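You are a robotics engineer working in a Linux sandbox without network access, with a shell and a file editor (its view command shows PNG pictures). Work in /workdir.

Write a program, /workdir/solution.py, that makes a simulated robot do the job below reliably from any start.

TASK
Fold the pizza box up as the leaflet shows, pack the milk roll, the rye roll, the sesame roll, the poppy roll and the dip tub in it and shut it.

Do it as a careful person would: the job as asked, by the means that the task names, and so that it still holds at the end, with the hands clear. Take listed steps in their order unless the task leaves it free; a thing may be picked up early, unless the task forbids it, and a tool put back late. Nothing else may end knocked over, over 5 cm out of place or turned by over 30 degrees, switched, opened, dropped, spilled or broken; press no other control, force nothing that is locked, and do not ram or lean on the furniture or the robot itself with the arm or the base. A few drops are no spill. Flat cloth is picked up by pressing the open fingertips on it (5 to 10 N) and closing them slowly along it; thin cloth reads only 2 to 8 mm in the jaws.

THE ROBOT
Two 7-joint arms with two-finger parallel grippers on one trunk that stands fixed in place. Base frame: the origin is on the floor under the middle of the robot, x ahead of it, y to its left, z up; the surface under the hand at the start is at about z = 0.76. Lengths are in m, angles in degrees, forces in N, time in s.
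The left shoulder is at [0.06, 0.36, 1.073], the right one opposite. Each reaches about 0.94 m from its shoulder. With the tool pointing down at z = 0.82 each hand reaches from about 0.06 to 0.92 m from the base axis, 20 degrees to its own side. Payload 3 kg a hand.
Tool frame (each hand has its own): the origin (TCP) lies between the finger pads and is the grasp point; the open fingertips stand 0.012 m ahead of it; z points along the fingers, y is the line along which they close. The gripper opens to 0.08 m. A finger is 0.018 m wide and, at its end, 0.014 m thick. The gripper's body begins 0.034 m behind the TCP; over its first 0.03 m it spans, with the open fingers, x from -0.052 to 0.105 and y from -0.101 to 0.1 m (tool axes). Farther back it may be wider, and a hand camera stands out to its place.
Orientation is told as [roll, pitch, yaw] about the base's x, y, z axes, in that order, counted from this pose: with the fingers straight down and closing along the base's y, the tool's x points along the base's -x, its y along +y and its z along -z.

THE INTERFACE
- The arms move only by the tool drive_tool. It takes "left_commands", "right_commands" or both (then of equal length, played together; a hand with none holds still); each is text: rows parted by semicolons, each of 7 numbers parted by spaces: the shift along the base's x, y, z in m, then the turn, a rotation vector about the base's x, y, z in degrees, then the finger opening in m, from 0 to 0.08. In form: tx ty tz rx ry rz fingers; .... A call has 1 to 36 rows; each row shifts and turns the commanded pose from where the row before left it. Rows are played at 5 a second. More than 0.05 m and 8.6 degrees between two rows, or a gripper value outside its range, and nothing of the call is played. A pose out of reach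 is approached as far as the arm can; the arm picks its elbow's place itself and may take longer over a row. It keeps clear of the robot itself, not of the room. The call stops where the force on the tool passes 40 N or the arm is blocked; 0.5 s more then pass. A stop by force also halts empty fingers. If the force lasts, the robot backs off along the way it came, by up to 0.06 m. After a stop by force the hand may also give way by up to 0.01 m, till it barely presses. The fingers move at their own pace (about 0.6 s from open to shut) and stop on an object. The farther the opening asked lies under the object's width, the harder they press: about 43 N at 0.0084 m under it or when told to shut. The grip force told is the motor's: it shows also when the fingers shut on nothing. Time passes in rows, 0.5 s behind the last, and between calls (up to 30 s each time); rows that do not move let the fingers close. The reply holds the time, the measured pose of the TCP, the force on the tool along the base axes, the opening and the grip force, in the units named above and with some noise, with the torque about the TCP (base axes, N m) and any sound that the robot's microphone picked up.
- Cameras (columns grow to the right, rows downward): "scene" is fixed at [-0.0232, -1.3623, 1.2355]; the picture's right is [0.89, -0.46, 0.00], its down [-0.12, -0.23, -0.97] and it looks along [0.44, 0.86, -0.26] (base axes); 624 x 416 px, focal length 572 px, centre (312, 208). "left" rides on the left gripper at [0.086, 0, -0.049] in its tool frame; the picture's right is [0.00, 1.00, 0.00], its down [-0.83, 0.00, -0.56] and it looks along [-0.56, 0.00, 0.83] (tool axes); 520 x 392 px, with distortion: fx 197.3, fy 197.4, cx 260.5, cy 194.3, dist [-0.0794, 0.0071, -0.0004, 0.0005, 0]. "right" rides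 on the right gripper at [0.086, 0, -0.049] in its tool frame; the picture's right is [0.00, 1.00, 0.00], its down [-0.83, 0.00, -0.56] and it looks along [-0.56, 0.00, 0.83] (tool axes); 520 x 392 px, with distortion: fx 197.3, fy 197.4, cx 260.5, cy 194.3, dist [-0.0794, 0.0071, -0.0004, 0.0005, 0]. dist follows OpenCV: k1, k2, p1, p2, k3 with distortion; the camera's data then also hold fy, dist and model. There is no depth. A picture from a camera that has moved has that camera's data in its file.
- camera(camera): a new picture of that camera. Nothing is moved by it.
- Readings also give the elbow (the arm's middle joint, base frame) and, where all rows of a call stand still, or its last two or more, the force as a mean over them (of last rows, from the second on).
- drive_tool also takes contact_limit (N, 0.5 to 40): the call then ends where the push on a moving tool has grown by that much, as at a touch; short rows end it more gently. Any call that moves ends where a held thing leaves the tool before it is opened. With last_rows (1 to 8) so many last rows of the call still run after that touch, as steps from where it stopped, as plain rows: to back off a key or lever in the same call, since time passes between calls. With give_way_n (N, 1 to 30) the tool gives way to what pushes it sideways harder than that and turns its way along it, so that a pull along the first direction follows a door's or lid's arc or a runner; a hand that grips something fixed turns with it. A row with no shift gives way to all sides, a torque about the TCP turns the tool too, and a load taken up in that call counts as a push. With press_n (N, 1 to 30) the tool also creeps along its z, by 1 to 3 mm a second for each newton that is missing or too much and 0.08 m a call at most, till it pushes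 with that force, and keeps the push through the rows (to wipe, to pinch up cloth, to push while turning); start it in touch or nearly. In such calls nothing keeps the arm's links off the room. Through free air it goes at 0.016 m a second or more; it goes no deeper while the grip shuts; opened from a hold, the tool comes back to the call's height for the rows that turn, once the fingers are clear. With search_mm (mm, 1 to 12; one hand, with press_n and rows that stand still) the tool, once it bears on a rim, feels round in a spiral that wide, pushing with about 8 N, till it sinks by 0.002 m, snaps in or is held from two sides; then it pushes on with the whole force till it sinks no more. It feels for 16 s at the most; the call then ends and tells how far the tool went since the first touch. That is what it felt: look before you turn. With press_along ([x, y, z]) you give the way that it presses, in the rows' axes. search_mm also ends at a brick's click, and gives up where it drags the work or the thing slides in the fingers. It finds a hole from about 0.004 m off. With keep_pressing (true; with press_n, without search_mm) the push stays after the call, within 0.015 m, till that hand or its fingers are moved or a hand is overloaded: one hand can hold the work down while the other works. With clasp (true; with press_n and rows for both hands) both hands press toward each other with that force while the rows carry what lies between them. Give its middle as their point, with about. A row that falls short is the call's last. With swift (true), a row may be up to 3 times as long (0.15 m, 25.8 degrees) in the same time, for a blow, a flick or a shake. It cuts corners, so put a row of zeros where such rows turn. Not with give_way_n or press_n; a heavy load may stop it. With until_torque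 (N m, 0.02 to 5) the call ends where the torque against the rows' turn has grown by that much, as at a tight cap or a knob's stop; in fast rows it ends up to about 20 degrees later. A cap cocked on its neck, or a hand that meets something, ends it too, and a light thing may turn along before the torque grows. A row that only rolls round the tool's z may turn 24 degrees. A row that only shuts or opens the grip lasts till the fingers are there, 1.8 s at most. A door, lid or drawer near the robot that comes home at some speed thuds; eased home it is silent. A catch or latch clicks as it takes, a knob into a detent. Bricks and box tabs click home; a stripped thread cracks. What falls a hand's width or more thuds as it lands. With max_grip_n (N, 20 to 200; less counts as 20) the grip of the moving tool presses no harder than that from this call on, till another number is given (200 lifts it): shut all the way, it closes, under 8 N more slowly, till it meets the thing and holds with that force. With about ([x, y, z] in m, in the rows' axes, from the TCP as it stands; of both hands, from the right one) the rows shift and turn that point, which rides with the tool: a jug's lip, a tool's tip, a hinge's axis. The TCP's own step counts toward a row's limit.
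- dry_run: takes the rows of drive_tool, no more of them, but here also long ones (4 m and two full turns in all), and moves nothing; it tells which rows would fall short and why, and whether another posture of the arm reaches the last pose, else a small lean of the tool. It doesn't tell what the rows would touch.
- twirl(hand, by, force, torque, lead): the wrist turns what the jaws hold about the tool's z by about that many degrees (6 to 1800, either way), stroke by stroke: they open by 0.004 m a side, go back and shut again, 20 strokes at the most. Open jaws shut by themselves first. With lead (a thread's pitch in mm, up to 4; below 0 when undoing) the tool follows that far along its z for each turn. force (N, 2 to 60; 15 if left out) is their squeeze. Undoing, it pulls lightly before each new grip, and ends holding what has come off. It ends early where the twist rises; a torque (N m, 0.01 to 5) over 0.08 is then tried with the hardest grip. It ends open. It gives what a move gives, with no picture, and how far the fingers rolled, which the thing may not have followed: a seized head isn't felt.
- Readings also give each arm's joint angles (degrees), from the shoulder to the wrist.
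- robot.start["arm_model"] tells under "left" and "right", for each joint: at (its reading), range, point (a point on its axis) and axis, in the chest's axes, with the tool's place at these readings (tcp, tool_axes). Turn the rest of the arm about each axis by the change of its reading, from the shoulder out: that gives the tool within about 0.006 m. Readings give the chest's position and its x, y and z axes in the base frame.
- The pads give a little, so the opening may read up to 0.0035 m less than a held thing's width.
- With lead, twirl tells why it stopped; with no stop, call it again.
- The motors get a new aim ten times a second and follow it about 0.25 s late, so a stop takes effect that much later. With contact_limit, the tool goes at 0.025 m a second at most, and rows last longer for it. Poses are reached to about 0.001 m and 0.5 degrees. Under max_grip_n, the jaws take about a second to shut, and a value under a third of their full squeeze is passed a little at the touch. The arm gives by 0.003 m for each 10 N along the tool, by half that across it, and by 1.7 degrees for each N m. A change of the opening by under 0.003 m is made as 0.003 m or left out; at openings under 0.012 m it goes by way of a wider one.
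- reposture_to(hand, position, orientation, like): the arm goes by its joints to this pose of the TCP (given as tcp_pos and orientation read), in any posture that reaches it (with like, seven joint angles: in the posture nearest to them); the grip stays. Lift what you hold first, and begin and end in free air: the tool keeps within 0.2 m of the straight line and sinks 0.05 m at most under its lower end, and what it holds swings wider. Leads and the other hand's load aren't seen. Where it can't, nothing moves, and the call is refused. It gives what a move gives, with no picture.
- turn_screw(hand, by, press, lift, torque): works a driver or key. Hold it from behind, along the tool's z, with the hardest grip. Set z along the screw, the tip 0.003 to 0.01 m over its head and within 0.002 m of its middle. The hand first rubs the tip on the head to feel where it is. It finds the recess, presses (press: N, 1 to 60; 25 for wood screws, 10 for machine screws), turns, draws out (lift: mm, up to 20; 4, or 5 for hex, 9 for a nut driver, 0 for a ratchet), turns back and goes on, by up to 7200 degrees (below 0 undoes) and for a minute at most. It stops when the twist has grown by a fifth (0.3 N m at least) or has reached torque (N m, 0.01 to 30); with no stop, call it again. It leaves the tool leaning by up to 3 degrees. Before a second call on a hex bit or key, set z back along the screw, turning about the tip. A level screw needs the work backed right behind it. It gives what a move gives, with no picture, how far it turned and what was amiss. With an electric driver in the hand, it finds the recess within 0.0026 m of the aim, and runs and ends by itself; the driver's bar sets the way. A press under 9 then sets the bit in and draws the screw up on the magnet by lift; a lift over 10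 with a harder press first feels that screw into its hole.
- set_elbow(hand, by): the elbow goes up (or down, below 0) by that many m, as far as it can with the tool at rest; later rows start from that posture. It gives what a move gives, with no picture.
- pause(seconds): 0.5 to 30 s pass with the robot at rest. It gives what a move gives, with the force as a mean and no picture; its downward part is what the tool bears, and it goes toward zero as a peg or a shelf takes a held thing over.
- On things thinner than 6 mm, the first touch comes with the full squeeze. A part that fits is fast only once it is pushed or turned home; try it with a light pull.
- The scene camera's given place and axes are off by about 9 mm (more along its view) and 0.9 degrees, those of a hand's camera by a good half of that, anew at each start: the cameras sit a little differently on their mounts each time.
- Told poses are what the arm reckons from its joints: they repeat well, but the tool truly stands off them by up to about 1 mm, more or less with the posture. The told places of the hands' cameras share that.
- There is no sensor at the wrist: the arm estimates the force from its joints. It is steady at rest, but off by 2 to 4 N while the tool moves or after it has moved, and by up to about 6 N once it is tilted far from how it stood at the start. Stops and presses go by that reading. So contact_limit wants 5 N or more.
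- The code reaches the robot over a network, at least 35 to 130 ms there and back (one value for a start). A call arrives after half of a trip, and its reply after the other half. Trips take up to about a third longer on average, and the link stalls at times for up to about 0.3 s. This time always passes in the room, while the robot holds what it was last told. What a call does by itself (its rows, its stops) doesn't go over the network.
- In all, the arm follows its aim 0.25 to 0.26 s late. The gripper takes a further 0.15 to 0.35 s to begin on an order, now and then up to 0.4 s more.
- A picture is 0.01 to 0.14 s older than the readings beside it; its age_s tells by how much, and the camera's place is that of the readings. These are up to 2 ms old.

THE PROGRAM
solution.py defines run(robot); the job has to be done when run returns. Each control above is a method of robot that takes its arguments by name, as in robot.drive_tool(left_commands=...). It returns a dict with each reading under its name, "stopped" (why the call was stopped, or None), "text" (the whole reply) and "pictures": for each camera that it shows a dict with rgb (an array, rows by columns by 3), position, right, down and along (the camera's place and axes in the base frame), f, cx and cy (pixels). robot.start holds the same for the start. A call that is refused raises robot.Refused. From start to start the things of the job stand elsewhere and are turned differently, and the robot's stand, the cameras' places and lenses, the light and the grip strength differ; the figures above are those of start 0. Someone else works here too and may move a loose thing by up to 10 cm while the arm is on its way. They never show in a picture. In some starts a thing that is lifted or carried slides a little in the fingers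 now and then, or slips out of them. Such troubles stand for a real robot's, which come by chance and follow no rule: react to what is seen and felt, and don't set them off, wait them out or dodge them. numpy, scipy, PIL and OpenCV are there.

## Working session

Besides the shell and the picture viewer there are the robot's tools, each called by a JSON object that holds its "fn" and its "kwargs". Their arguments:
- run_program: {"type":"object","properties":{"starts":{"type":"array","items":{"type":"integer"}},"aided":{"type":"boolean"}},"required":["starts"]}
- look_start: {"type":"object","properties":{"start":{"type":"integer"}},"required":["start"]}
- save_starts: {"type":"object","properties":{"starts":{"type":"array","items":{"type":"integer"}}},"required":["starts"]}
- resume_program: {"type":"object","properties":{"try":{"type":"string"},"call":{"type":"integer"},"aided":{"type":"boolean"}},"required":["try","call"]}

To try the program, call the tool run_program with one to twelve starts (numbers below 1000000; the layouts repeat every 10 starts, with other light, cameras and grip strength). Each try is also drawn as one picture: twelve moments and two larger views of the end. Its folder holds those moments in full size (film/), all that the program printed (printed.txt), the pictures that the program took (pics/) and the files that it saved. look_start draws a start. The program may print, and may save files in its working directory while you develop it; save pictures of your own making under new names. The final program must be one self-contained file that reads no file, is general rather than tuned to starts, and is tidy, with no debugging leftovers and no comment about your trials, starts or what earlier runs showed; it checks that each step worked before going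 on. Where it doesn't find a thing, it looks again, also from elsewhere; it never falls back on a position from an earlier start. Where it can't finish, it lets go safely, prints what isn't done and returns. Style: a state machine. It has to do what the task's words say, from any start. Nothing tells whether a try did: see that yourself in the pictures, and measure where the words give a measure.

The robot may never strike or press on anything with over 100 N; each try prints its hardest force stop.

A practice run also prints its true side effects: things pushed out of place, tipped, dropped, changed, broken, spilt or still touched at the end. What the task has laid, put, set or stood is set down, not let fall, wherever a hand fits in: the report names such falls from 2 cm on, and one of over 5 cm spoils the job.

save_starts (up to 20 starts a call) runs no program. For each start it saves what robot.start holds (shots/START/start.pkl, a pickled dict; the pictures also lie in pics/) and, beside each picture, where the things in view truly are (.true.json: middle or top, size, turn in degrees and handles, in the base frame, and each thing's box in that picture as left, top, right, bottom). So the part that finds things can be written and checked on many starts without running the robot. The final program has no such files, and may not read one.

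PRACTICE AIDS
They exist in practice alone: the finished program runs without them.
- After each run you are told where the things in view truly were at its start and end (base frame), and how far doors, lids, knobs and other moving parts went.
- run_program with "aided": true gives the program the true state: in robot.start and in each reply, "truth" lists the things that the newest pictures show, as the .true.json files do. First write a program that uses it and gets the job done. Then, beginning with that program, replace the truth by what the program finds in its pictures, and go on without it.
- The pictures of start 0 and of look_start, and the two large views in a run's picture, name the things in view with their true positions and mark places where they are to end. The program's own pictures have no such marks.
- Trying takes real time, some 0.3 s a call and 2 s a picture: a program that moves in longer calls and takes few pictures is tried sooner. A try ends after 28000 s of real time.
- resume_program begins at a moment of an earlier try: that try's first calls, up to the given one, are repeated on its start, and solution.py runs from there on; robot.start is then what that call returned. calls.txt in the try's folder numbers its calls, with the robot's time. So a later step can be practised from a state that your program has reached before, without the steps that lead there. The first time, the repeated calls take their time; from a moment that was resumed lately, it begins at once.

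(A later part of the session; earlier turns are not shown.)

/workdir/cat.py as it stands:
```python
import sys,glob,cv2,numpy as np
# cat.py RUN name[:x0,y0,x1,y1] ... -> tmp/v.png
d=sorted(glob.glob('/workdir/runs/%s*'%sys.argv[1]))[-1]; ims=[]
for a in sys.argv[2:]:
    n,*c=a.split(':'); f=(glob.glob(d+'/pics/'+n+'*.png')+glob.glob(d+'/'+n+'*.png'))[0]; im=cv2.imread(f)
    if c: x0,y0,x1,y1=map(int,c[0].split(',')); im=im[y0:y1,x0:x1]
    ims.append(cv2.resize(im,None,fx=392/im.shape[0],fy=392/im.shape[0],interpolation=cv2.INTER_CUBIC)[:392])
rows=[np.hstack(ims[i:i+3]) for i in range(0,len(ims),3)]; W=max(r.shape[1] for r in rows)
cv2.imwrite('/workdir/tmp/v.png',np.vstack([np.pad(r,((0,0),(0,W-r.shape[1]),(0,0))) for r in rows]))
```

```bash
cd /workdir && sed -n 420,900p solution.py
```

```text
    """How clearly light and shade part along an ear's free edges. A folded ear has only card behind it and gets a bonus."""
    panel, rows = fold(angles)[name], EDGES[name]
    u, v, out_u, out_v = rows[(rows[:, 0] > 0.008) & (np.abs(rows[:, 1]) > 0.012)].T
    points, ahead = frame.world(panel.at(u, v)), frame.world(panel.at(u - 0.001 * out_v, v + 0.001 * out_u))
    total = 0.0
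    for view in views:
        pixels = view.project(points)
        tangents = unit(view.project(ahead) - pixels)[:, None]
        line = pixels[:, None] + np.arange(-2, 3)[:, None] * tangents[..., ::-1] * (1, -1)
        light = np.log(sum(view.sample(view.rgb, line + side * tangents)[..., 0] for side in (-1.5, 0, 1.5)))
        total += np.tanh(np.abs(light[:, 2:] - light[:, :-2]).max(1) / 0.15) @ view.shows(points)
    return total / len(views) / len(points) + 0.16 * (76 < angles[name] < 98)


def measure_box(views, frame, angles, creases):
    """Fits the box, and sweeps each of these creases in case it stands far from where it should."""
    fitted, bends = fit_box(views, frame, angles, creases)
    angles = dict(angles)

    def merit(name, angle):
        confirmed, total = agreement(views, fitted, {**bends, name: angle})
        return confirmed - 0.3 * total

    for name in creases:
        best = max(np.arange(-36, 125, 4), key=lambda angle: merit(name, angle))
        if merit(name, best) > merit(name, bends[name]) + 8:
            angles[name] = best
            fitted, bends = fit_box(views, fitted, angles, creases)
    for name in set(creases) & set(EARS):
        bends[name] = max(np.arange(-40, 125, 3), key=lambda angle: rim_contrast(views, fitted, {**bends, name: angle}, name))
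    return fitted, bends


def search_box(views, frame, angles, shift, swing):
    """The place within `shift` and `swing` of a frame where the box's outline parts card from table best."""
    grid = np.arange(-shift, shift + 1e-6, 0.012)
    places = np.stack(np.meshgrid(frame.x + grid, frame.y + grid, [TABLE_Z]), -1).reshape(-1, 1, 3).astype(np.float32)
    turns = frame.angle + np.arange(-swing, swing + 1e-6, 4.0)
    scores = np.zeros((len(turns), len(places)))
    for view in views:
        bright = view.rgb[..., 0] > 0.45 * np.percentile(view.rgb[..., 0], 80)
        warm = tints(view.rgb)[..., 0] > 0.3
        colour = cv2.GaussianBlur(bright * np.where(warm, 1, -1).astype(np.float32), (0, 0), 2)
        colour[[0, -1]], colour[:, [0, -1]] = 0, 0
        if any(angles.values()):
            _, _, out, points = silhouette(view, frame, angles)
        else:
            points, out = flat_outline()
        keep = slice(0, None, max(1, len(points) // 60))
        for i, angle in enumerate(turns if len(points) else ()):
            inner, outer = (view.sample(colour, view.project(places + (points + step * out)[keep] @ turn((0, 0, 1), angle).T))
                            for step in (-0.012, 0.012))
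            scores[i] += np.minimum(inner, -outer).clip(0).sum(1)
    i, k = np.unravel_index(scores.argmax(), scores.shape)
    return Frame(float(places[k, 0, 0]), float(places[k, 0, 1]), wrap(turns[i]))


def flat_outline():
    panels = fold({})
    points = edge_points(panels)
    out = np.vstack([np.outer(rows[:, 2], panels[name].u) + np.outer(rows[:, 3], panels[name].v) for name, rows in EDGES.items()])
    free = ~np.any([panel.covers(points + 0.012 * out) for panel in panels.values()], 0)
    return points[free], out[free]


def find_table_edge(views, box):
    """The x of the table's near edge: where most lines across it step up from the floor to the light, grey top. 0 if unseen."""
    xs, found = np.arange(0.2, box.x, 0.001), []
    for view in views:
        for y in box.y + np.arange(-0.35, 0.2, 0.02):
            points = np.column_stack([xs, np.full((len(xs), 2), (y, TABLE_Z))])
            rgb, shown = view.sample(view.rgb, view.project(points)), view.shows(points)
            blue, grey = rgb[:, 2], tints(rgb)[:, 0] < 0.2
            rise = (blue[12:] - blue[:-12]) * (blue[12:] > 1.25 * blue[:-12]) * grey[12:] * shown[12:] * shown[:-12]
            i = rise.argmax()
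            if rise[i] > 0.2:
                found.append(xs[i + np.argmax(blue[i:] > blue[i] + rise[i] / 2)])
    alike = max(([other for other in found if abs(other - x) < 0.005] for x in found), key=len, default=[])
    return float(np.median(alike)) if len(alike) >= max(10, len(found) / 2) else 0.0


TUB = 'dip tub'
ROLLS = {'milk roll': (0.66, 0.17, -0.1), 'rye roll': (0.95, 0.4, -0.7),
         'sesame roll': (1.04, 0.36, -0.28), 'poppy roll': (0.96, 0.27, -0.23)}
GOODS = (*ROLLS, TUB)
BOARD, PIXEL, ROLL_WARMTH = 0.008, 0.002, 0.6


class Good(Frame):
    """Where a roll or the tub lies, and the height of what it lies on."""

    def __init__(self, x, y, angle, floor):
        super().__init__(x, y, angle)
        self.floor = floor


def circle(radius, height=0.0, count=36):
    turns = np.arange(count) * 360 / count
    return np.column_stack([radius * cos(turns), radius * sin(turns), np.full(count, height)])


def cushion():
    """Points on a roll: a flattened ball, squarish from above."""
    round_, up = np.meshgrid(np.arange(0, 360, 6), np.arange(-80, 81, 10))
    wide, tall = ((np.abs(cos(angle)) ** power + np.abs(sin(angle)) ** power) ** (-1 / power)
                  for angle, power in ((round_, 3.3), (up, 2.7)))
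    radius = 0.0253 * wide * tall * cos(up)
    return np.stack([radius * cos(round_), radius * sin(round_), 0.012 + 0.0138 * tall * sin(up)], -1).reshape(-1, 3)


class Sorter:
    """Finds the goods in a view. A roll is warmer than all that lies round it; the tub has a white label in a red rim."""

    def __init__(self, view):
        self.view, self.eye = view, view.eye()[0]
        self.tint = cv2.GaussianBlur(tints(view.rgb), (0, 0), 0.8)
        self.warm = cv2.medianBlur(self.tint[..., 0] + 0.25 * self.tint[..., 2], 5)
        self.pale = -self.tint[..., 1]

    def colour(self, points):
        return np.median(self.view.sample(self.tint, self.view.project(points)[None])[0], 0)

    @staticmethod
    def contrast(inner, outer, scale, axis=-1):
        """How far the level drops outward all round, from -1 to 1. A rise to another roll does not count against it."""
        drops = np.tanh((inner - outer) / scale)
        return np.where(outer > ROLL_WARMTH, np.maximum(drops, 0), drops).mean(axis)

    def fit(self, is_tub, good):
        """The place near a guess where the outline of a roll or of the tub's label follows an edge best, and how well."""
        view, eye = self.view, self.eye
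        level, surface = (self.pale, circle(0.0212, 0.0256, 60)) if is_tub else (self.warm, cushion())
        ray = good.world((0, 0, good.floor + 0.015)) - eye
        pixel, across = np.linalg.norm(ray) / view.picture['f'], unit(np.cross(ray, (1, 0, 0)))
        out = circle(1, count=48)[:, :2] @ np.array([across, np.cross(unit(ray), across)])
        for step, swings in ((0.0018, np.arange(0, 90, 15)), (0.0005, np.arange(-12, 13, 4))):
            grid, gap, fits = step * np.arange(-4, 5), max(step, 1.4 * pixel), []
            shifts = np.stack(np.meshgrid(grid, grid, [0]), -1).reshape(-1, 1, 3)
            for angle in good.angle + swings:
                points = Frame(good.x, good.y, angle).world(surface + (0, 0, good.floor))
                rim = points[((points - eye) @ out.T / ((points - eye) @ ray)[:, None]).argmax(0)]
                inner, outer = (view.sample(level, view.project(rim + shifts + side * gap * out)) for side in (-1, 1))
                shown = view.shows(rim, 2)
                scores = self.contrast(inner * shown, outer * shown, 0.25)
                i = scores.argmax()
                fits.append((scores[i], self.contrast(inner[i] * shown, outer[i] * shown, 0.06),
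                             Good(*(good.origin + shifts[i, 0])[:2], angle, good.floor)))
            _, quality, good = max(fits, key=lambda fit: fit[0])
        return good, quality

    def find(self, is_tub, low, high, box):
        """The rolls, or the tubs, between two corners, each with its colour."""
        view = self.view
        axes = (np.arange(a - 0.036, b + 0.036, PIXEL) for a, b in zip(low, high))
        points = np.stack(np.meshgrid(*axes, TABLE_Z + 0.024), -1)[:, :, 0]
        plan = view.sample(self.pale if is_tub else self.warm, view.project(points))
        inner, outer = (0.012, 0.024) if is_tub else (0.018, 0.036)
        merit = self.contrast(np.percentile(around(plan, inner), 25, 0), around(plan, outer), 0.1, 0)
        merit *= around(view.shows(points, 2).astype(np.float32), 0.024).mean(0) > 0.8
        merit *= (points[..., :2] >= low).all(-1) & (points[..., :2] <= high).all(-1) & (unit(self.eye - points)[..., 2] > 0.55)
        merit = cv2.GaussianBlur(merit, (0, 0), 0.7) + 0.01 * cv2.distanceTransform(np.uint8(merit > 0.75), cv2.DIST_L2, 3)
        while merit.max() > 0.75:
            point = points.reshape(-1, 3)[merit.argmax()]
            merit[np.linalg.norm(points - point, axis=-1) < 0.036] = 0
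            in_box = box is not None and (np.abs(box.local(point)[:2]) < (HALF_X, HALF_Y)).all()
            floor = CARD if in_box else BOARD if self.colour(point + circle(0.036, -0.008))[0] > 0.3 else 0.0
            good, quality = self.fit(is_tub, Good(*point[:2], 0, floor))
            if quality > 0.6:
                yield good, self.colour(good.world(np.vstack([circle(r, floor + 0.022) for r in (0.006, 0.012, 0.017)])))

    def goods(self, low, high, box, known):
        """The goods between two corners by name. A roll that has stayed keeps its name; the others are told by their colour."""
        rolls = list(self.find(False, low, high, box))
        costs = np.zeros((len(ROLLS), len(rolls)))
        for k, (roll, seen) in enumerate(rolls):
            misfits = np.linalg.norm((seen - vec(*ROLLS.values())) / (0.1, 0.04, 0.25), axis=1)
            for i, (name, misfit) in enumerate(zip(ROLLS, misfits)):
                if name not in known:
                    costs[i, k] = min(misfit - 4, -0.1) if misfits.min() < 4 else 0
                elif np.linalg.norm(known[name].origin - roll.origin) < 0.025:
                    costs[i, k] = -20 if misfits.min() < 7 else 0
                elif (known[name].floor == CARD) == (roll.floor == CARD):
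                    costs[i, k] = min(misfit - 4, 0)
        found = {GOODS[i]: rolls[k][0] for i, k in zip(*linear_sum_assignment(costs)) if costs[i, k] < 0}
        found.update([(TUB, tub) for tub, seen in self.find(True, low, high, box) if seen[0] < 0.4][:1])
        return found


def around(plan, radius):
    """For each pixel of a plan, its values on a circle round it."""
    shifts = (np.float32([[1, 0, x], [0, 1, y]]) for x, y, _ in circle(radius / PIXEL, count=18))
    return np.array([cv2.warpAffine(plan, shift, plan.shape[1::-1]) for shift in shifts])


# ---------------------------------------------------------------- moving

class Stopped(Failed):
    """A move was cut short."""


class OutOfReach(Stopped):
    """A hand came as near to its aim as the arm allows."""


class Arms:
    """Both arms, driven through absolute poses. `aim` follows the robot's commanded poses."""

    def __init__(self, robot):
        self.robot, self.reply = robot, robot.start
        self.clicks = self.slips = 0
        self.aim = {hand: BASE.pose((0, 0, 0), 0, width=0.08) for hand in HANDS}
        self.holds, self.grips = set(), set()
        self.height_error = dict.fromkeys(HANDS, 0.0)
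        self.sync(*HANDS)

    def read(self, hand, name):
        return np.array(self.reply[f'{hand}_{name}'])

    def measured(self, hand):
        axes = Rotation.from_euler('xyz', self.read(hand, 'orientation'), degrees=True).as_matrix() @ TOOL_DOWN
        told = Pose.from_axes(self.read(hand, 'tcp_pos'), axes, self.aim[hand].yaw, self.aim[hand].width)
        return told.raised(-self.height_error[hand])

    def sync(self, *hands):
        self.aim.update({hand: self.measured(hand) for hand in hands})

    def move(self, waypoints, step=0.04, swing=8.0):
        """Plays straight legs through the waypoints, each a dict of poses by hand."""
        hands = [hand for hand in HANDS if any(hand in waypoint for waypoint in waypoints)]
        path, here = [], self.aim
        for waypoint in waypoints:
            there = {**here, **{hand: pose.within_reach(hand) for hand, pose in waypoint.items()}}
            rows = max(here[hand].rows_to(there[hand], step, swing) for hand in hands)
            path += [{hand: here[hand].toward(there[hand], (i + 1) / rows) for hand in hands} for i in range(rows)]
            here = there
        for first in range(0, len(path), 36):
            played = self.play(hands, path[first:first + 36])
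            if self.reply['stopped']:
                return self.move(path[min(first + played, len(path) - 1):], step, swing)

    def play(self, hands, path):
        """One call. It may end early where a pinched thing leaves the fingers; any other stop raises."""
        commands = {}
        for hand in hands:
            poses = [self.aim[hand]] + [row[hand] for row in path]
            rows = [(*(b.p - a.p), *Rotation.from_matrix(b.axes @ a.axes.T).as_rotvec(degrees=True), b.width)
                    for a, b in zip(poses, poses[1:])]
            commands[hand + '_commands'] = '; '.join(' '.join(f'{value:.5f}' for value in row) for row in rows)
        self.reply = self.robot.drive_tool(**commands)
        self.clicks += 'click' in self.reply['text']
        stop = self.reply['stopped'] or ('out of reach' if 'out of reach' in self.reply['text'] else '')
        row = re.search(r'row (\d+)', stop)
        played = min(int(row[1]), len(path)) if row else len(path)
        self.aim.update(path[played - 1])
        if 'left the tool' in stop:
            self.slips += 1
            self.sync(*hands)
        elif stop:
            self.sync(*(HANDS if 'passed its limit' in stop else hands))
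            raise Stopped(stop.split(';')[0]) if self.reply['stopped'] else OutOfReach(stop)
        return played

    def go(self, hand, *poses, **pace):
        self.move([{hand: pose} for pose in poses], **pace)

    def wait(self, hand, width):
        """Stands still while the fingers go to this opening."""
        self.go(hand, *[self.aim[hand].opened(width)] * 4)

    def squeeze(self, hand):
        """The force between the fingers at rest, as a mean: single readings are noisy."""
        self.robot.pause(seconds=0.5)
        return np.mean([self.robot.pause(seconds=0.5)[hand + '_finger_force'] for _ in range(4)])

    def above(self, hand, height):
        return self.aim[hand].raised(max(0.0, TABLE_Z + height - self.aim[hand].p[2]))

    def over(self, hand, pose, height=0.12):
        """Rises to a height, crosses over, lets the lagging arm catch up and comes straight down to the pose."""
        self.release(hand)
        top = pose.raised(max(0.0, TABLE_Z + height - pose.p[2]))
        self.go(hand, self.above(hand, height), top, top, top, pose)

    def repose(self, hand, pose, like=None):
        """Goes by the joints, to the posture nearest to `like` or else to the plain one with the elbow up."""
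        pose = pose.within_reach(hand)
        if like is None:
            side, (x, y) = 1 if hand == LEFT else -1, pose.p[:2] - SHOULDERS[hand]
            bearing = -side * np.degrees(np.arctan2(y, x))
            like = (bearing - 15, 20, 15, 130, 0, 40, bearing + side * pose.yaw)
        orientation = Rotation.from_matrix(pose.axes @ TOOL_DOWN).as_euler('xyz', degrees=True)
        self.reply = self.robot.reposture_to(hand=hand, position=pose.raised(self.height_error[hand]).p.tolist(),
                                             orientation=orientation.tolist(), like=[float(angle) for angle in like])
        self.aim[hand] = pose.opened(self.aim[hand].width)
        self.sync(hand)
        if self.reply['stopped']:
            raise Stopped(self.reply['stopped'].split(';')[0])

    def touch(self, hand, pose):
        """Sets the fingertips down lightly at a pose, and learns by how much the arm misjudges its height."""
        self.over(hand, pose.raised(0.012))
        for depth in (0.002, 0.004, 0.006, 0.008):
            self.go(hand, pose.raised(-depth), step=0.002)
            held_up = self.measured(hand).p[2] - self.aim[hand].p[2]
            if held_up > 0.0013:
                self.height_error[hand] += held_up - depth
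                self.aim[hand] = self.aim[hand].raised(depth - held_up)
                return self.go(hand, pose.raised(0.012), step=0.01)
        raise Failed(f'the {hand} hand does not feel the card')

    def press(self, hand, force, way=(0, 0, -1), limit=0.012):
        """Creeps on till the hand pushes with about this force; the push stays."""
        for _ in range(8):
            missing = force + self.read(hand, 'contact_force') @ way
            if missing < 2 or limit <= 0:
                break
            depth = min(missing / 3500, 0.005)
            self.go(hand, self.aim[hand].moved(depth * np.asarray(way)), step=0.003)
            limit -= depth

    def hold(self, hand, pose):
        """Pins the card to the table with the open fingertips."""
        self.over(hand, pose.opened(0.08).raised(0.012))
        self.holds.add(hand)
        self.go(hand, pose.opened(0.08).raised(-0.003), step=0.002)
        self.press(hand, 24)

    def release(self, hand):
        if hand in self.holds:
            self.holds.remove(hand)
            self.go(hand, self.aim[hand].raised(0.028), step=0.01)

    def pinch(self, hand, pose=None):
        """Shuts the fingers on card, here or on the way to a pose."""
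        self.go(hand, *[(pose or self.aim[hand]).opened(0.0)] * 4)
        self.grips.add(hand)
        self.check_grip(hand)

    def check_grip(self, hand):
        if not 0.0015 < self.read(hand, 'gripper_width') < 0.008:
            raise Failed(f'the {hand} hand does not hold the card')

    def let_go(self, hand, width, back):
        """Opens the fingers and draws them back along themselves."""
        self.grips.discard(hand)
        pose = self.aim[hand].opened(width)
        self.go(hand, pose, pose, pose, pose.moved(-back * pose.axes[:, 2]))

    def withdraw(self, keep=()):
        """Frees the hands from whatever they were at, a pinning hand last. The hands in `keep` do not open."""
        for hand in sorted(HANDS, key=self.holds.__contains__):
            self.holds.discard(hand)
            if self.aim[hand].p[2] < TABLE_Z + 0.19:
                width = self.aim[hand].width
                with suppress(OutOfReach):
                    self.let_go(hand, width if hand in keep else max(width, 0.068), 0.07)
                with suppress(OutOfReach):
                    self.go(hand, self.above(hand, 0.13))


# ---------------------------------------------------------------- the job

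SIDE_OF = {LEFT: NEAR, RIGHT: FAR}

# The flat blank: its centre of gravity and radius of gyration, and how far its middle stays from the table's edge.
GRAVITY_Y, GYRATION, ON_TABLE = -0.075, 0.17, 0.047
# How far from its shoulder the right hand can push the blank, and how far from the left one the box may stand to be packed.
PUSH_REACH, PACK_REACH = 0.82, 0.733
# How far the blank's middle stays from the goods, so that the hand at its front wall does not come down on them.
FRONT_ROOM = 0.3
# Where along a wing it is worked on.
WING_AT = 0.14
# Finger openings: astride the lid's hinge, round a good on the table, and round one in the box.
ASTRIDE, JAWS, JAWS_IN_BOX = 0.05, 0.068, 0.058
# Half the width of a roll or the tub.
GOOD_RADIUS = 0.026
# The openings tried on a good: the steps are fine, for the jaws may overshoot and dent a roll that is already squeezed.
GRIPS = np.arange(0.0505, 0.042, -0.0016)
# How high the fingertips stand over what a good lies on: below a roll's widest part.
GRIP_HEIGHT = 0.0075
# How far the table is free beyond its edge: the leaflet stands behind the goods.
GOODS_DEPTH = 0.332
# The squeeze (N) from which the fingers count as holding a good.
FELT = 0.65
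# The angles at which the back wall and a wing rest after a first creasing, and that of the lid while its flap is pushed in.
LID_REST, WING_REST, AJAR = 23.5, 44, 68
# The goods' places in the box (x, y, the hand's yaw): a pinwheel that leaves room for the fingers, the wings and the flap.
SPOTS = ((-0.054, -0.031, 0), (0.028, -0.057, 90), (0.054, 0.027, 0), (-0.029, 0.052, 90), (0, -0.002, -20))

# Arm postures (joint angles).
ELBOWS_OUT = {LEFT: (-19, 33, 66, 121, -40, 51, -20), RIGHT: (-107, 45, 98, 149, -57, 56, -55)}
UNDER_RIM = (50, 10, -10, 145, -85, 35, -90)
LEANING_OUT = (-35, 55, 45, 95, -45, 85, 35)
AT_FLAT_WING = (22, 5, 20, 145, 120, 47, -65)
AT_WING = {LEFT: (20, -10, 20, 145, 60, 47, -40), RIGHT: (-20, 15, -20, 148, 60, 98, -32)}

# After trouble a state is tried again, or else the state named here; each at most so often.
AFTER_TROUBLE = {'start_far_side': 'place_blank', 'lock_tabs': 'inner_wall', 'flap': 'turn_back', 'wings': 'turn_back',
                 'square_wings': 'turn_back', 'grasp': 'find_good', 'tuck_flap': 'raise_lid', 'press_lid': 'raise_lid'}
MOST_TRIES = {'place_blank': 12, 'lock_tabs': 6, 'turn_back': 8, 'find_good': 8, 'grasp': 12, 'stow': 6, 'tuck_flap': 6}


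class Job:
    """The state machine: each state does one step, checks it and returns the next state."""

    def __init__(self, robot):
        self.robot, self.arms = robot, Arms(robot)
        self.mounts = {hand: np.zeros(6) for hand in HANDS}
        self.box, self.bends, self.creases = None, {}, []
        self.edge, self.goods_y = 0.0, None
        self.goods, self.packed = {}, []
        self.good, self.in_hand, self.set_at = None, False, np.zeros(3)
        self.locked = self.folded = False

    def work(self, state):
        tries, troubled = Counter(), False
        while state:
            name = state.__name__
            tries[name, self.good] += 1
            if tries[name, self.good] > MOST_TRIES.get(name, 4):
                return self.give_up()
            try:
                if troubled:
                    self.recover()
                state, troubled = state(), False
            except (Failed, self.robot.Refused) as trouble:
                print(f'{name}: {trouble}')
                state, troubled = getattr(self, AFTER_TROUBLE.get(name, name)), True

    def recover(self):
        """Frees both hands and looks how things stand."""
        self.arms.withdraw(keep=[LEFT] if self.in_hand else [])
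        if self.edge:
            self.look(*([RIGHT] if self.in_hand or not self.mounts[LEFT].any() else HANDS))

    def give_up(self):
        try:
            if self.in_hand:
                self.set_down(self.goods[self.good])
            self.arms.withdraw()
        except (Failed, self.robot.Refused) as trouble:
            print(f'letting go: {trouble}')
        undone = [] if self.folded else ['folding the box']
        undone += [f'packing the {name}' for name in GOODS if name not in self.packed]
        print('Not done:', ', '.join(undone + ['shutting the box']))

    # ------------------------------------------------------------ looking

    def view(self, hand):
        picture = self.robot.camera(camera=hand)['pictures'][hand]
        return View(hand, picture, robot_spheres(self.arms.reply), self.mounts[hand], self.edge)

    def view_from(self, hand, pose):
        self.arms.go(hand, pose, pose)
        return self.view(hand)

    def calibrate(self, hand, views):
        """Fits a camera's mount to the flat blank."""
        self.box = fit_box(views, self.box, self.bends, calibrate=[hand])[0]
        if not agrees(views, self.box, self.bends, 0.65):
            self.mounts[hand][:] = 0
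            raise Failed('the views of the blank do not agree')

    def locate(self, views):
        """Measures the box's place and the creases in work; searches farther if it is not where it was left."""
        box, bends = measure_box(views, self.box, self.bends, self.creases)
        if not agrees(views, box, bends, 0.7):
            found = fit_box(views, search_box(views, self.box, self.bends, 0.12, 24), self.bends)[0]
            box, bends = measure_box(views, found, self.bends, self.creases)
            if not agrees(views, box, bends, 0.6):
                raise Failed('the box does not look as it should')
        self.box, self.bends = box, bends

    def look(self, *hands):
        """These hands rise on both sides of the box and look at it."""
        focus, height = (-0.1, 0.2) if self.locked else (-0.01, 0.15)
        arms, (x, y, _) = self.arms, self.box.world((0, focus, 0))
        posts = {hand: BASE.pose((x, y - 0.15 * side, height), 90 * side, width=0.08) for hand, side in SIDE_OF.items()}
        for hand in hands:
            arms.release(hand)
        with suppress(OutOfReach):
```

```bash
cd /workdir && python cat.py 150_start6009 483_left 486_left 489_left 499_left 504_left 507_left 509_left 511_left 514_left 525_left 530_left && sed -n 440,482p runs/150_start6009/calls.txt | tr '\n' ';'
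```

```text
440 809.9 s pause;441 810.9 s pause;442 812.0 s pause;443 813.1 s pause;444 814.8 s drive_tool;445 815.7 s drive_tool;446 815.8 s camera;447 819.0 s drive_tool;448 820.8 s drive_tool;449 823.1 s drive_tool;450 825.7 s drive_tool;451 825.8 s camera;452 826.7 s drive_tool;453 827.6 s drive_tool;454 827.7 s camera;455 831.0 s drive_tool;456 831.0 s camera;457 833.1 s drive_tool;458 833.2 s camera;459 834.2 s drive_tool;460 835.2 s drive_tool;461 835.3 s camera;462 836.9 s drive_tool;463 838.9 s drive_tool;464 839.9 s pause;465 841.0 s pause;466 842.0 s pause;467 843.1 s pause;468 844.2 s pause;469 845.7 s drive_tool;470 846.7 s drive_tool;471 846.8 s camera;472 849.6 s drive_tool;473 851.4 s drive_tool;474 853.9 s drive_tool;475 856.6 s drive_tool;476 856.7 s camera;477 858.6 s drive_tool;478 859.4 s reposture_to;479 860.2 s reposture_to;480 860.2 s camera;481 860.3 s camera;482 864.1 s reposture_to;
```

```bash
cd /workdir && sed -n 900,1300p solution.py
```

```text
        with suppress(OutOfReach):
            arms.move([{hand: arms.above(hand, height - 0.02) for hand in hands}, {hand: posts[hand] for hand in hands}])
        for hand in hands:
            with suppress(self.robot.Refused):
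                arms.repose(hand, posts[hand], ELBOWS_OUT[hand])
        views = [self.view(hand) for hand in hands]
        self.locate(views)
        return views

    def bend(self, name):
        return self.bends.get(name, 0.0)

    def expect(self, name, least, most=180):
        if not least <= self.bend(name) <= most:
            raise Failed(f'{name} stands at {self.bend(name):.0f} degrees')

    # ------------------------------------------------------------ the flat blank

    def survey(self):
        """Finds the blank and the table's edge, and calibrates the right camera on the blank."""
        arms = self.arms
        arms.go(LEFT, BASE.pose((0.46, 0.2, 0.34), 0, width=0.08))
        for y in (-0.22, -0.42, 0.0):
            views = [self.view_from(RIGHT, BASE.pose((0.5, y, 0.3), 0, width=0.08))]
            self.mounts[RIGHT][:] = 0
            self.box = fit_box(views, search_box(views, Frame(0.6, y, 0), {}, 0.3, 90), {}, calibrate=[RIGHT])[0]
            if agreement(views, self.box, {})[0] > 130:
                break
        else:
            raise Failed('the blank is not seen')
        for yaw, x, y in ((0, 0, -0.22), (0, 0, 0.04), (90, -0.03, -0.15), (180, -0.03, -0.22), (180, -0.03, 0.04)):
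            views.append(self.view_from(RIGHT, self.box.pose((x, y, 0.18), yaw - self.box.angle, width=0.08)))
            if yaw == 90:
                arms.repose(RIGHT, arms.aim[RIGHT], ELBOWS_OUT[RIGHT])
        self.calibrate(RIGHT, views)
        self.edge = find_table_edge(views, self.box)
        return self.survey_goods if self.edge else self.survey_table

    def survey_table(self):
        """Looks for the table's edge once more, from higher up and nearer to it."""
        posts = [BASE.pose((self.box.x - 0.08, self.box.y + y, 0.26), 180, width=0.08) for y in (0.0, -0.15)]
        self.edge = find_table_edge([self.view_from(RIGHT, post) for post in posts], self.box)
        if not self.edge:
            raise Failed("the table's edge is not seen")
        return self.survey_goods

    def survey_goods(self):
        """Finds out how near the goods lie, for the box has to stay clear of them."""
        for y, height in ((0.33, 0.25), (0.25, 0.2), (0.42, 0.2)):
            self.sight(BASE.pose((self.edge + 0.16, self.box.y + y, height), 0, width=0.08), 0.3)
            if len(self.goods) == len(GOODS):
                break
        if len(self.goods) < len(GOODS) - 1:
            raise Failed('the rolls and the tub are not seen')
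        self.goods_y = min(good.y for good in self.goods.values())
        self.arms.go(LEFT, BASE.pose((0.46, 0.2, 0.34), 0, width=0.08))
        return self.place_blank

    def place_blank(self):
        """Pushes the blank by its edges: till a corner is in reach, then square, then part way over the table's edge."""
        arms, box = self.arms, self.box
        way = box.x - self.edge - ON_TABLE
        if self.bend(('side', FAR)) >= 15:
            return self.near_side
        arms.touch(RIGHT, box.pose((0.05, GRAVITY_Y, CARD), 180, width=0.08))
        if way < 0.004 and abs(box.angle) < 2.5:
            return self.start_far_side

        def squaring(side):
            """The corner on this side whose push squares the blank, and the places that it goes through."""
            x, y = (0.143, 0.115) if side * box.angle < 0 else (0.133, -0.265)
            pivot = (0, GRAVITY_Y - GYRATION ** 2 / (y - GRAVITY_Y), 0)
            return side, (x, y), 0.0, [box.turned(angle, pivot) for angle in np.linspace(0, -box.angle, 8)]

        def sliding(goal):
            return FAR, (HALF_X + WALL, GRAVITY_Y), 0.08, [box, goal]

        side, (x, y), width, places = squaring(FAR)
        too_far = np.linalg.norm(box.world((x, y, 0))[:2] - SHOULDERS[RIGHT]) - PUSH_REACH
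        if abs(box.angle) < 2 + 30 * way:
            side, (x, y), width, places = sliding(Frame(box.x - way, box.y - way * sin(box.angle / 2), 0))
        elif places[-1].x < self.edge + 0.6 * ON_TABLE:
            side, (x, y), width, places = squaring(NEAR)
        elif too_far > 0:
            side, (x, y), width, places = sliding(Frame(*box.world((-1.2 * too_far - 0.01, 0, 0))[:2], box.angle))

        def at(place, gap=0.0, height=0.0005):
            return place.pose((side * (x + gap), y, height), 180 if width else 160, lean_x=-22 if side == FAR else 4,
                              width=width, on=side * vec(-0.009, 0.0 if width else 0.014, 0))

        arms.over(RIGHT, at(box, 0.012, 0.012))
        arms.go(RIGHT, at(box, 0.012), step=0.003)
        arms.go(RIGHT, *[at(place) for place in places], at(places[-1], 0.008, 0.005), step=0.006)
        self.box = places[-1]
        arms.go(RIGHT, at(self.box, 0.008, 0.05))
        self.locate([self.view_from(RIGHT, self.box.pose((0.05, GRAVITY_Y, 0.18), 180, width=0.08))])
        return self.place_blank

    def start_far_side(self):
        """Pins the far side and tilts the rest of the blank up, so that the far side stands off the table."""
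        arms, name = self.arms, ('side', FAR)
        if not self.mounts[LEFT].any():
            views = self.look(RIGHT)
            views += [self.view_from(LEFT, self.box.pose((x, y, 0.18), yaw, width=0.08))
                      for yaw, x, y in ((0, 0.02, 0.1), (-90, 0, 0.1), (-180, 0.03, 0.1))]
            self.calibrate(LEFT, views)
            arms.touch(LEFT, self.box.pose((0.03, 0.1, CARD), -180, width=0.08))
        box, self.creases = self.box, [name, 'back wall']

        def under(angle, gap=0.0):
            along, down = vec(-cos(angle), 0, sin(angle)), vec(-sin(angle), 0, -cos(angle))
            rim = vec(HALF_X - gap, 0.075, CARD / 2) + (2 * HALF_X + WALL) * along + CARD / 2 * down
            lean = np.interp(angle, (0, 30), (35, 25))
            return box.pose(rim, -180 - lean / 4, lean_x=-lean, lean_y=15, on=(0.009, 0, -0.017))

        arms.over(LEFT, box.pose((-0.18, 0.08, 0.04), -180))
        arms.go(LEFT, under(0, 0.025))
        arms.hold(RIGHT, box.pose((HALF_X + 0.028, -0.035, CARD), 180, lean_x=8))
        arms.go(LEFT, under(0, 0.004), step=0.01)
        arms.go(LEFT, *[under(angle) for angle in (*np.linspace(0, 62, 16), *np.linspace(62, 30, 6))])
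        arms.release(RIGHT)
        arms.go(RIGHT, arms.aim[RIGHT].moved(box.way(0.02, 0, 0.05)))
        arms.go(LEFT, *[under(angle) for angle in np.linspace(30, 0, 12)], under(0, 0.025),
                box.pose((-0.18, 0.08, 0.04), -180))
        self.box, self.bends[name] = Frame(*box.world((0.024, 0, 0))[:2], box.angle - 2.5), 24
        self.look(*HANDS)
        self.expect(name, 15)
        return self.near_side

    # ------------------------------------------------------------ sides and ears

    def fold_side(self, side):
        """Pushes a side far over, so that it springs back to upright."""
        arms, box, name = self.arms, self.box, ('side', side)
        hand, start = LEFT if side == NEAR else RIGHT, min(self.bend(name), 80)

        def at(angle):
            panel = fold({name: angle})[name]
            lean = np.interp(angle, (90, 140), (-35, -25)) if side == NEAR else 20
            if side == FAR and angle < 90:
                tips = np.maximum(panel.at(WALL, 0.06) - vec(0, 0, 0.013), (-1, -1, 0.005))
                return against(box, panel, tips, 180, lean, way=(1, 0, 0))
            return against(box, panel, panel.at(np.interp(angle, (90, 140), (0.04, 0.047)), 0.06), side * 180, lean)

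        arms.over(hand, box.pose((side * 0.18, -side * 0.07, 0.06), side * 180))
        arms.go(hand, at(start).moved(box.way(side * 0.02, 0, 0.005)))
        arms.go(hand, at(start).moved(box.way(side * 0.01, 0, 0)), step=0.01)
        arms.go(hand, *[at(angle) for angle in np.linspace(start, 146, 26)])
        arms.press(hand, 29, box.way(-side * sin(20), 0, -cos(20)), limit=0.03)
        arms.go(hand, *[at(angle) for angle in np.linspace(146, 68, 10)])
        self.bends.update({name: 88, ('ear', side, FRONT): -28, ('ear', side, BACK): -28})

    def near_side(self):
        self.creases = SIDES + ['back wall']
        self.arms.hold(RIGHT, self.box.pose((0.005, -0.1, CARD), 180))
        self.fold_side(NEAR)
        self.arms.over(LEFT, self.box.pose((-0.1, 0.17, 0.13), -180))
        self.look(*HANDS)
        self.expect(('side', NEAR), 80)
        return self.far_side

    def far_side(self):
        self.arms.hold(LEFT, self.box.pose((-0.005, 0.1, CARD), 0))
        self.fold_side(FAR)
        self.creases, self.bends['back wall'] = SIDES, 0.0
        self.look(RIGHT)
        self.expect(('side', FAR), 80)
        return self.back_ears

    def shift_blank(self, x):
        """Slides the blank by its far side to this x, and as near to the left arm as the goods allow."""
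        arms, goal = self.arms, Frame(x, min(-0.15, self.goods_y - FRONT_ROOM), 0)
        if np.linalg.norm(goal.origin - self.box.origin) < 0.005 and abs(self.box.angle) < 1.5:
            return
        self.stand_aside(LEFT)
        grips = [place.pose((HALF_X, -0.03, 0.022), 90) for place in (self.box, goal)]
        arms.over(RIGHT, grips[0].opened(0.03))
        arms.wait(RIGHT, 0.0)
        arms.go(RIGHT, grips[0].raised(0.0005), grips[1].raised(0.0005), grips[1], step=0.015, swing=2)
        arms.wait(RIGHT, 0.03)
        self.box = goal
        self.look(*HANDS)

    def fold_ear(self, side, end):
        """Squeezes an ear onto its side like pliers, so that it springs back to square.

        The fingers begin low and rise, which lifts the ear over the edge of the flat panel beside it."""
        arms, box, hand = self.arms, self.box, LEFT if end == FRONT else RIGHT
        corner = vec(side * (HALF_X + 0.035 * cos(self.bends['side', side])), end * 0.093, 0)

        def at(angle, gap=0.0):
            reach, half = np.interp(angle, (0, 120), (0.038, 0.045)), angle / 2
            depth, height = reach * sin(half) - CARD / 2 * cos(half) - 0.009 - gap, np.interp(angle, (-8, 24), (0.013, 0.023))
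            return box.pose(corner - vec(side * depth * cos(half), end * depth * sin(half), -height),
                            -end * (90 + side * (90 - half)), width=min(0.08, 2 * reach * cos(half) + CARD * sin(half)))

        start = np.clip(self.bends['ear', side, end] - 4, -30, 70)
        arms.over(hand, at(start, 0.016).opened(0.08))
        arms.go(hand, at(start, 0.008), *[at(angle) for angle in np.linspace(start, 160, 26)], *[at(160)] * 3)
        arms.wait(hand, 0.08)
        arms.go(hand, *[at(angle, 0.004).opened(0.08) for angle in np.linspace(160, 75, 8)])
        self.bends['ear', side, end] = 87

    def fold_ears(self, end):
        names = [name for name in EARS if name[2] == end and self.bends[name] < 73]
        self.creases = SIDES + names
        for name in names:
            self.fold_ear(*name[1:])
        self.look(LEFT if end == FRONT else RIGHT)
        for name in names:
            self.expect(name, 73)
        self.creases = SIDES

    def back_ears(self):
        """The lid is pressed flat first, or an ear would catch on its edge."""
        self.shift_blank(max(self.box.x, 0.53))
        if self.bend(('side', NEAR)) < 78:
            return self.near_side
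        self.arms.hold(LEFT, self.box.pose((-0.005, 0.1, CARD), 0))
        self.arms.hold(RIGHT, self.box.pose((0, -0.18, CARD), 90))
        self.fold_ears(BACK)
        return self.front_ears

    def front_ears(self):
        self.shift_blank(self.edge + ON_TABLE)
        self.arms.hold(RIGHT, self.box.pose((0, -0.16, CARD), 90))
        self.fold_ears(FRONT)
        return self.square_sides

    def square_sides(self):
        """Nudges both sides upright, so that the ears lie where the inner wall will close over them."""
        arms, box = self.arms, self.box
        if RIGHT not in arms.holds:
            arms.hold(RIGHT, box.pose((0, -0.16, CARD), 90))
        for side in (NEAR, FAR):
            outside, inside, clear = (box.pose((side * (HALF_X + CARD / 2 + 0.009 + gap), 0.06, 0.04), -180)
                                      for gap in (0.016, -0.003, 0.006))
            arms.over(LEFT, outside)
            arms.go(LEFT, inside, clear, step=0.004)
            self.bends['side', side] = 90
        self.look(*HANDS)
        for name in SIDES:
            self.expect(name, 84, 96)
        return self.front_wall

    # ------------------------------------------------------------ the front wall

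    def front_wall(self):
        """Lifts the front wall by the overhanging edge of the inner wall."""
        self.creases = ['front wall']
        if self.bend('front wall') >= 20:
            return self.inner_wall
        self.shift_blank(self.edge + ON_TABLE)
        arms, box = self.arms, self.box

        def at(angle, gap=0.0):
            panel = fold({'front wall': angle, 'wall top': 0.06 * angle, 'inner wall': 0.05 * angle})['inner wall']
            return against(box, panel, panel.at(0.02, -0.075), -180, lean_x=-38, gap=gap)

        outside = at(0, 0.005).moved(box.way(-0.025, 0, 0))
        arms.repose(LEFT, outside.raised(0.16), UNDER_RIM)
        arms.go(LEFT, outside)
        arms.hold(RIGHT, box.pose((0, -0.122, CARD), 180))
        arms.go(LEFT, at(0, 0.003), step=0.01)
        arms.go(LEFT, *[at(angle) for angle in (*np.linspace(0, 90, 20), *np.linspace(90, 28, 10))])
        arms.go(LEFT, at(28).moved(box.way(-0.04, 0, 0)))
        arms.go(LEFT, arms.above(LEFT, 0.19))
        self.bends['front wall'] = 36
        arms.repose(LEFT, box.pose((0, 0.2, 0.18), -90), ELBOWS_OUT[LEFT])
        arms.wait(LEFT, 0.08)
        self.locate([self.view(LEFT)])
        self.expect('front wall', 20)
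        return self.inner_wall

    def inner_wall(self):
        """Raises the front wall, rolls its top over the ears and pinches the inner wall down.

        If the top is curled from an earlier attempt, the fingers take another way, so as not to catch it edge on."""
        arms, box, width, start = self.arms, self.box, 0.04, self.bends['front wall']
        curled, sprung = self.bend('wall top') + self.bend('inner wall'), start < 75
        self.creases = ['front wall', 'wall top', 'inner wall']
        if RIGHT not in arms.holds:
            arms.hold(RIGHT, box.pose((0, -0.122, CARD), 180))

        def inner(wall, curl):
            return fold({'front wall': wall, 'wall top': 0.52 * curl, 'inner wall': 0.48 * curl})['inner wall']

        def behind(wall, curl, gap=0.0):
            panel, lean = inner(wall, curl), np.interp(wall + curl, (60, 120), (22, 0))
            corner = panel.at(0.0525) - vec(0, 0, np.interp(wall, (30, 90), (0.016, 0.009)))
            tips = corner - BASE.pose(corner, -180, lean_y=lean).axes[:, 1] * (width / 2 + 0.014)
            return against(box, panel, tips, -180, lean_y=lean, gap=gap, width=width, fingers=(1,), way=(0, 1, 0))

        def upon(wall, curl, u, back):
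            return box.pose(inner(wall, curl).at(u, 0, -CARD / 2), -180, width=width, on=(0, width / 2 + back, 0))

        def round_curl(wall, lean, opening, gap=0.0):
            """One finger under the front wall, the other over the curled inner wall."""
            tip = fold({'front wall': wall})['front wall'].at(0.04, 0, -CARD / 2) + vec(0, gap, 0)
            return box.pose(tip, -180, lean_y=lean, width=opening, on=(0, -opening / 2, 0))

        def jaws(opening, height, y=None):
            return box.pose((0, y or 0.099 - opening / 2, height), -180, width=opening)

        if sprung and curled < 15:
            arms.over(LEFT, behind(start, 0, 0.015), 0.16)
            arms.go(LEFT, *[behind(wall, 0.12 * (wall - start)) for wall in np.linspace(start, 90, 14)])
            arms.go(LEFT, behind(90, 14), behind(90, 22), *[upon(90, curl, 0.044, 0.014) for curl in np.linspace(30, 60, 6)],
                    *[upon(wall, curl, 0.044, 0.014) for wall, curl in np.linspace((90, 60), (88, 90), 6)],
                    *[upon(88, curl, 0.03, 0) for curl in np.linspace(90, 112, 5)])
        elif sprung and curled < 75:
            legs = [*np.linspace((start, curled), (68, 104), 16), *np.linspace((68, 104), (88, 104), 10)]
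            arms.over(LEFT, upon(start, curled, 0.036, 0.036), 0.16)
            arms.go(LEFT, *[upon(*leg, 0.036, 0.014) for leg in legs])
        else:
            arms.over(LEFT, round_curl(start, 40, 0.08, 0.015), 0.16)
            arms.go(LEFT, *[round_curl(wall, 40, 0.08) for wall in np.linspace(start, 86, 12)], *[round_curl(86, 40, 0.055)] * 4,
                    *[round_curl(86, *leg) for leg in np.linspace((40, 0.055), (0, width), 11)])
        arms.go(LEFT, upon(88, 112, 0.03, 0).raised(-0.022), *[jaws(0.033, 0.0285)] * 2, jaws(0.033, 0.016), step=0.003)
        # The pinch jolts the box, so the pinning hand eases off first.
        arms.go(RIGHT, arms.aim[RIGHT].raised(0.004))
        arms.go(LEFT, *[jaws(0.026, 0.016)] * 2, *[jaws(0.02, 0.016)] * 2,
                *[jaws(0, 0.016, y) for y in (0.09, 0.092, 0.093, 0.093)])
        return self.lock_tabs

    def lock_tabs(self):
        """Rocks the pinched wall and presses its top with the palm, till the tabs click into their slots."""
        arms, box = self.arms, self.box

        def rocked(lean, width=0.0):
            return box.pose((0, 0.093, 0.036), -180, lean_y=lean, width=width, on=(0, 0, -0.02))

        arms.wait(LEFT, 0.0)
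        if not 0.005 < arms.read(LEFT, 'gripper_width') < 0.028:
            raise Failed('the fingers do not hold the doubled wall')
        if not arms.clicks:
            arms.go(LEFT, rocked(10), rocked(10), swing=3)
        for lean in (5, 2, 0, -3, -6):
            if not arms.clicks:
                arms.go(LEFT, rocked(lean), swing=0.7)
        arms.go(LEFT, *[rocked(0, 0.016)] * 3)
        arms.go(LEFT, rocked(0, 0.016).raised(-0.005), step=0.003)
        arms.press(LEFT, 25)
        arms.go(LEFT, rocked(0, 0.016))
        if not arms.clicks:
            return self.lock_tabs
        self.bends.update({'front wall': 90, 'wall top': 88, 'inner wall': 92})
        self.creases = []
        views = self.look(*HANDS)
        if not agrees(views, self.box, self.bends, 0.3, ['front wall', 'wall top']):
            self.creases = ['front wall', 'wall top', 'inner wall']
            self.locate(views)
            if self.bend('front wall') < 75:
                arms.clicks = 0
            raise Failed('the front wall has sprung open')
        self.locked = True
        return self.back_wall

    # ------------------------------------------------------------ the lid's creases

    def stand_aside(self, hand):
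        side = SIDE_OF[hand]
        self.arms.over(hand, BASE.pose((0.5, self.box.y - 0.38 * side, 0.26), 90 * side, width=0.08), 0.2)

    def grip_side(self, hand):
        """Pinches a side: the left hand the near one, the right hand the far one, leaning clear of the lid."""
        arms = self.arms
        if hand in arms.grips:
            return
        if hand == RIGHT:
            grip = self.box.pose((HALF_X, 0.045, 0.031), 90, lean_y=25, width=0.03)
        else:
            grip = self.box.pose((-HALF_X, 0.045, 0.022), -90, width=0.03)
        self.stand_aside(LEFT if hand == RIGHT else RIGHT)
        arms.repose(hand, grip.raised(0.13), LEANING_OUT if hand == RIGHT else None)
        arms.go(hand, grip)
        arms.pinch(hand)

    def carry(self, hand, goal):
        """Slides the box by the pinched side. It turns while it is farthest from the robot."""
        arms, box, grip = self.arms, self.box, self.arms.aim[hand]

        def at(share):
            way = box.toward(goal, min(1, 1.5 * share) if goal.x > box.x else max(0, 1.5 * share - 0.5))
            return grip.carried(box, Frame(way.x, way.y, box.toward(goal, share).angle))

        rows = 3 + int(max(abs(goal.angle - box.angle) / 4, np.linalg.norm(goal.origin - box.origin) / 0.012))
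        arms.go(hand, *[at(share).raised(0.0005) for share in np.linspace(0, 1, rows)], at(1))
        self.box = goal

    def lid_place(self, x, angle=-90):
        return Frame(x, min(-0.15, self.goods_y - 0.19), angle)

    def wing_grip(self, side, back, angle, width=0.0, out=0.0):
        panels = fold({'back wall': back, ('wing', side): angle})
        wing = panels['wing', side]
        return pinch(self.box, wing.at(0.033, side * WING_AT), wing.u, panels['lid'].u, width, out)

    def back_wall(self):
        """Turns the lid toward the robot, out over the table's edge, and lifts it by a wing till the back wall stands."""
        arms = self.arms
```

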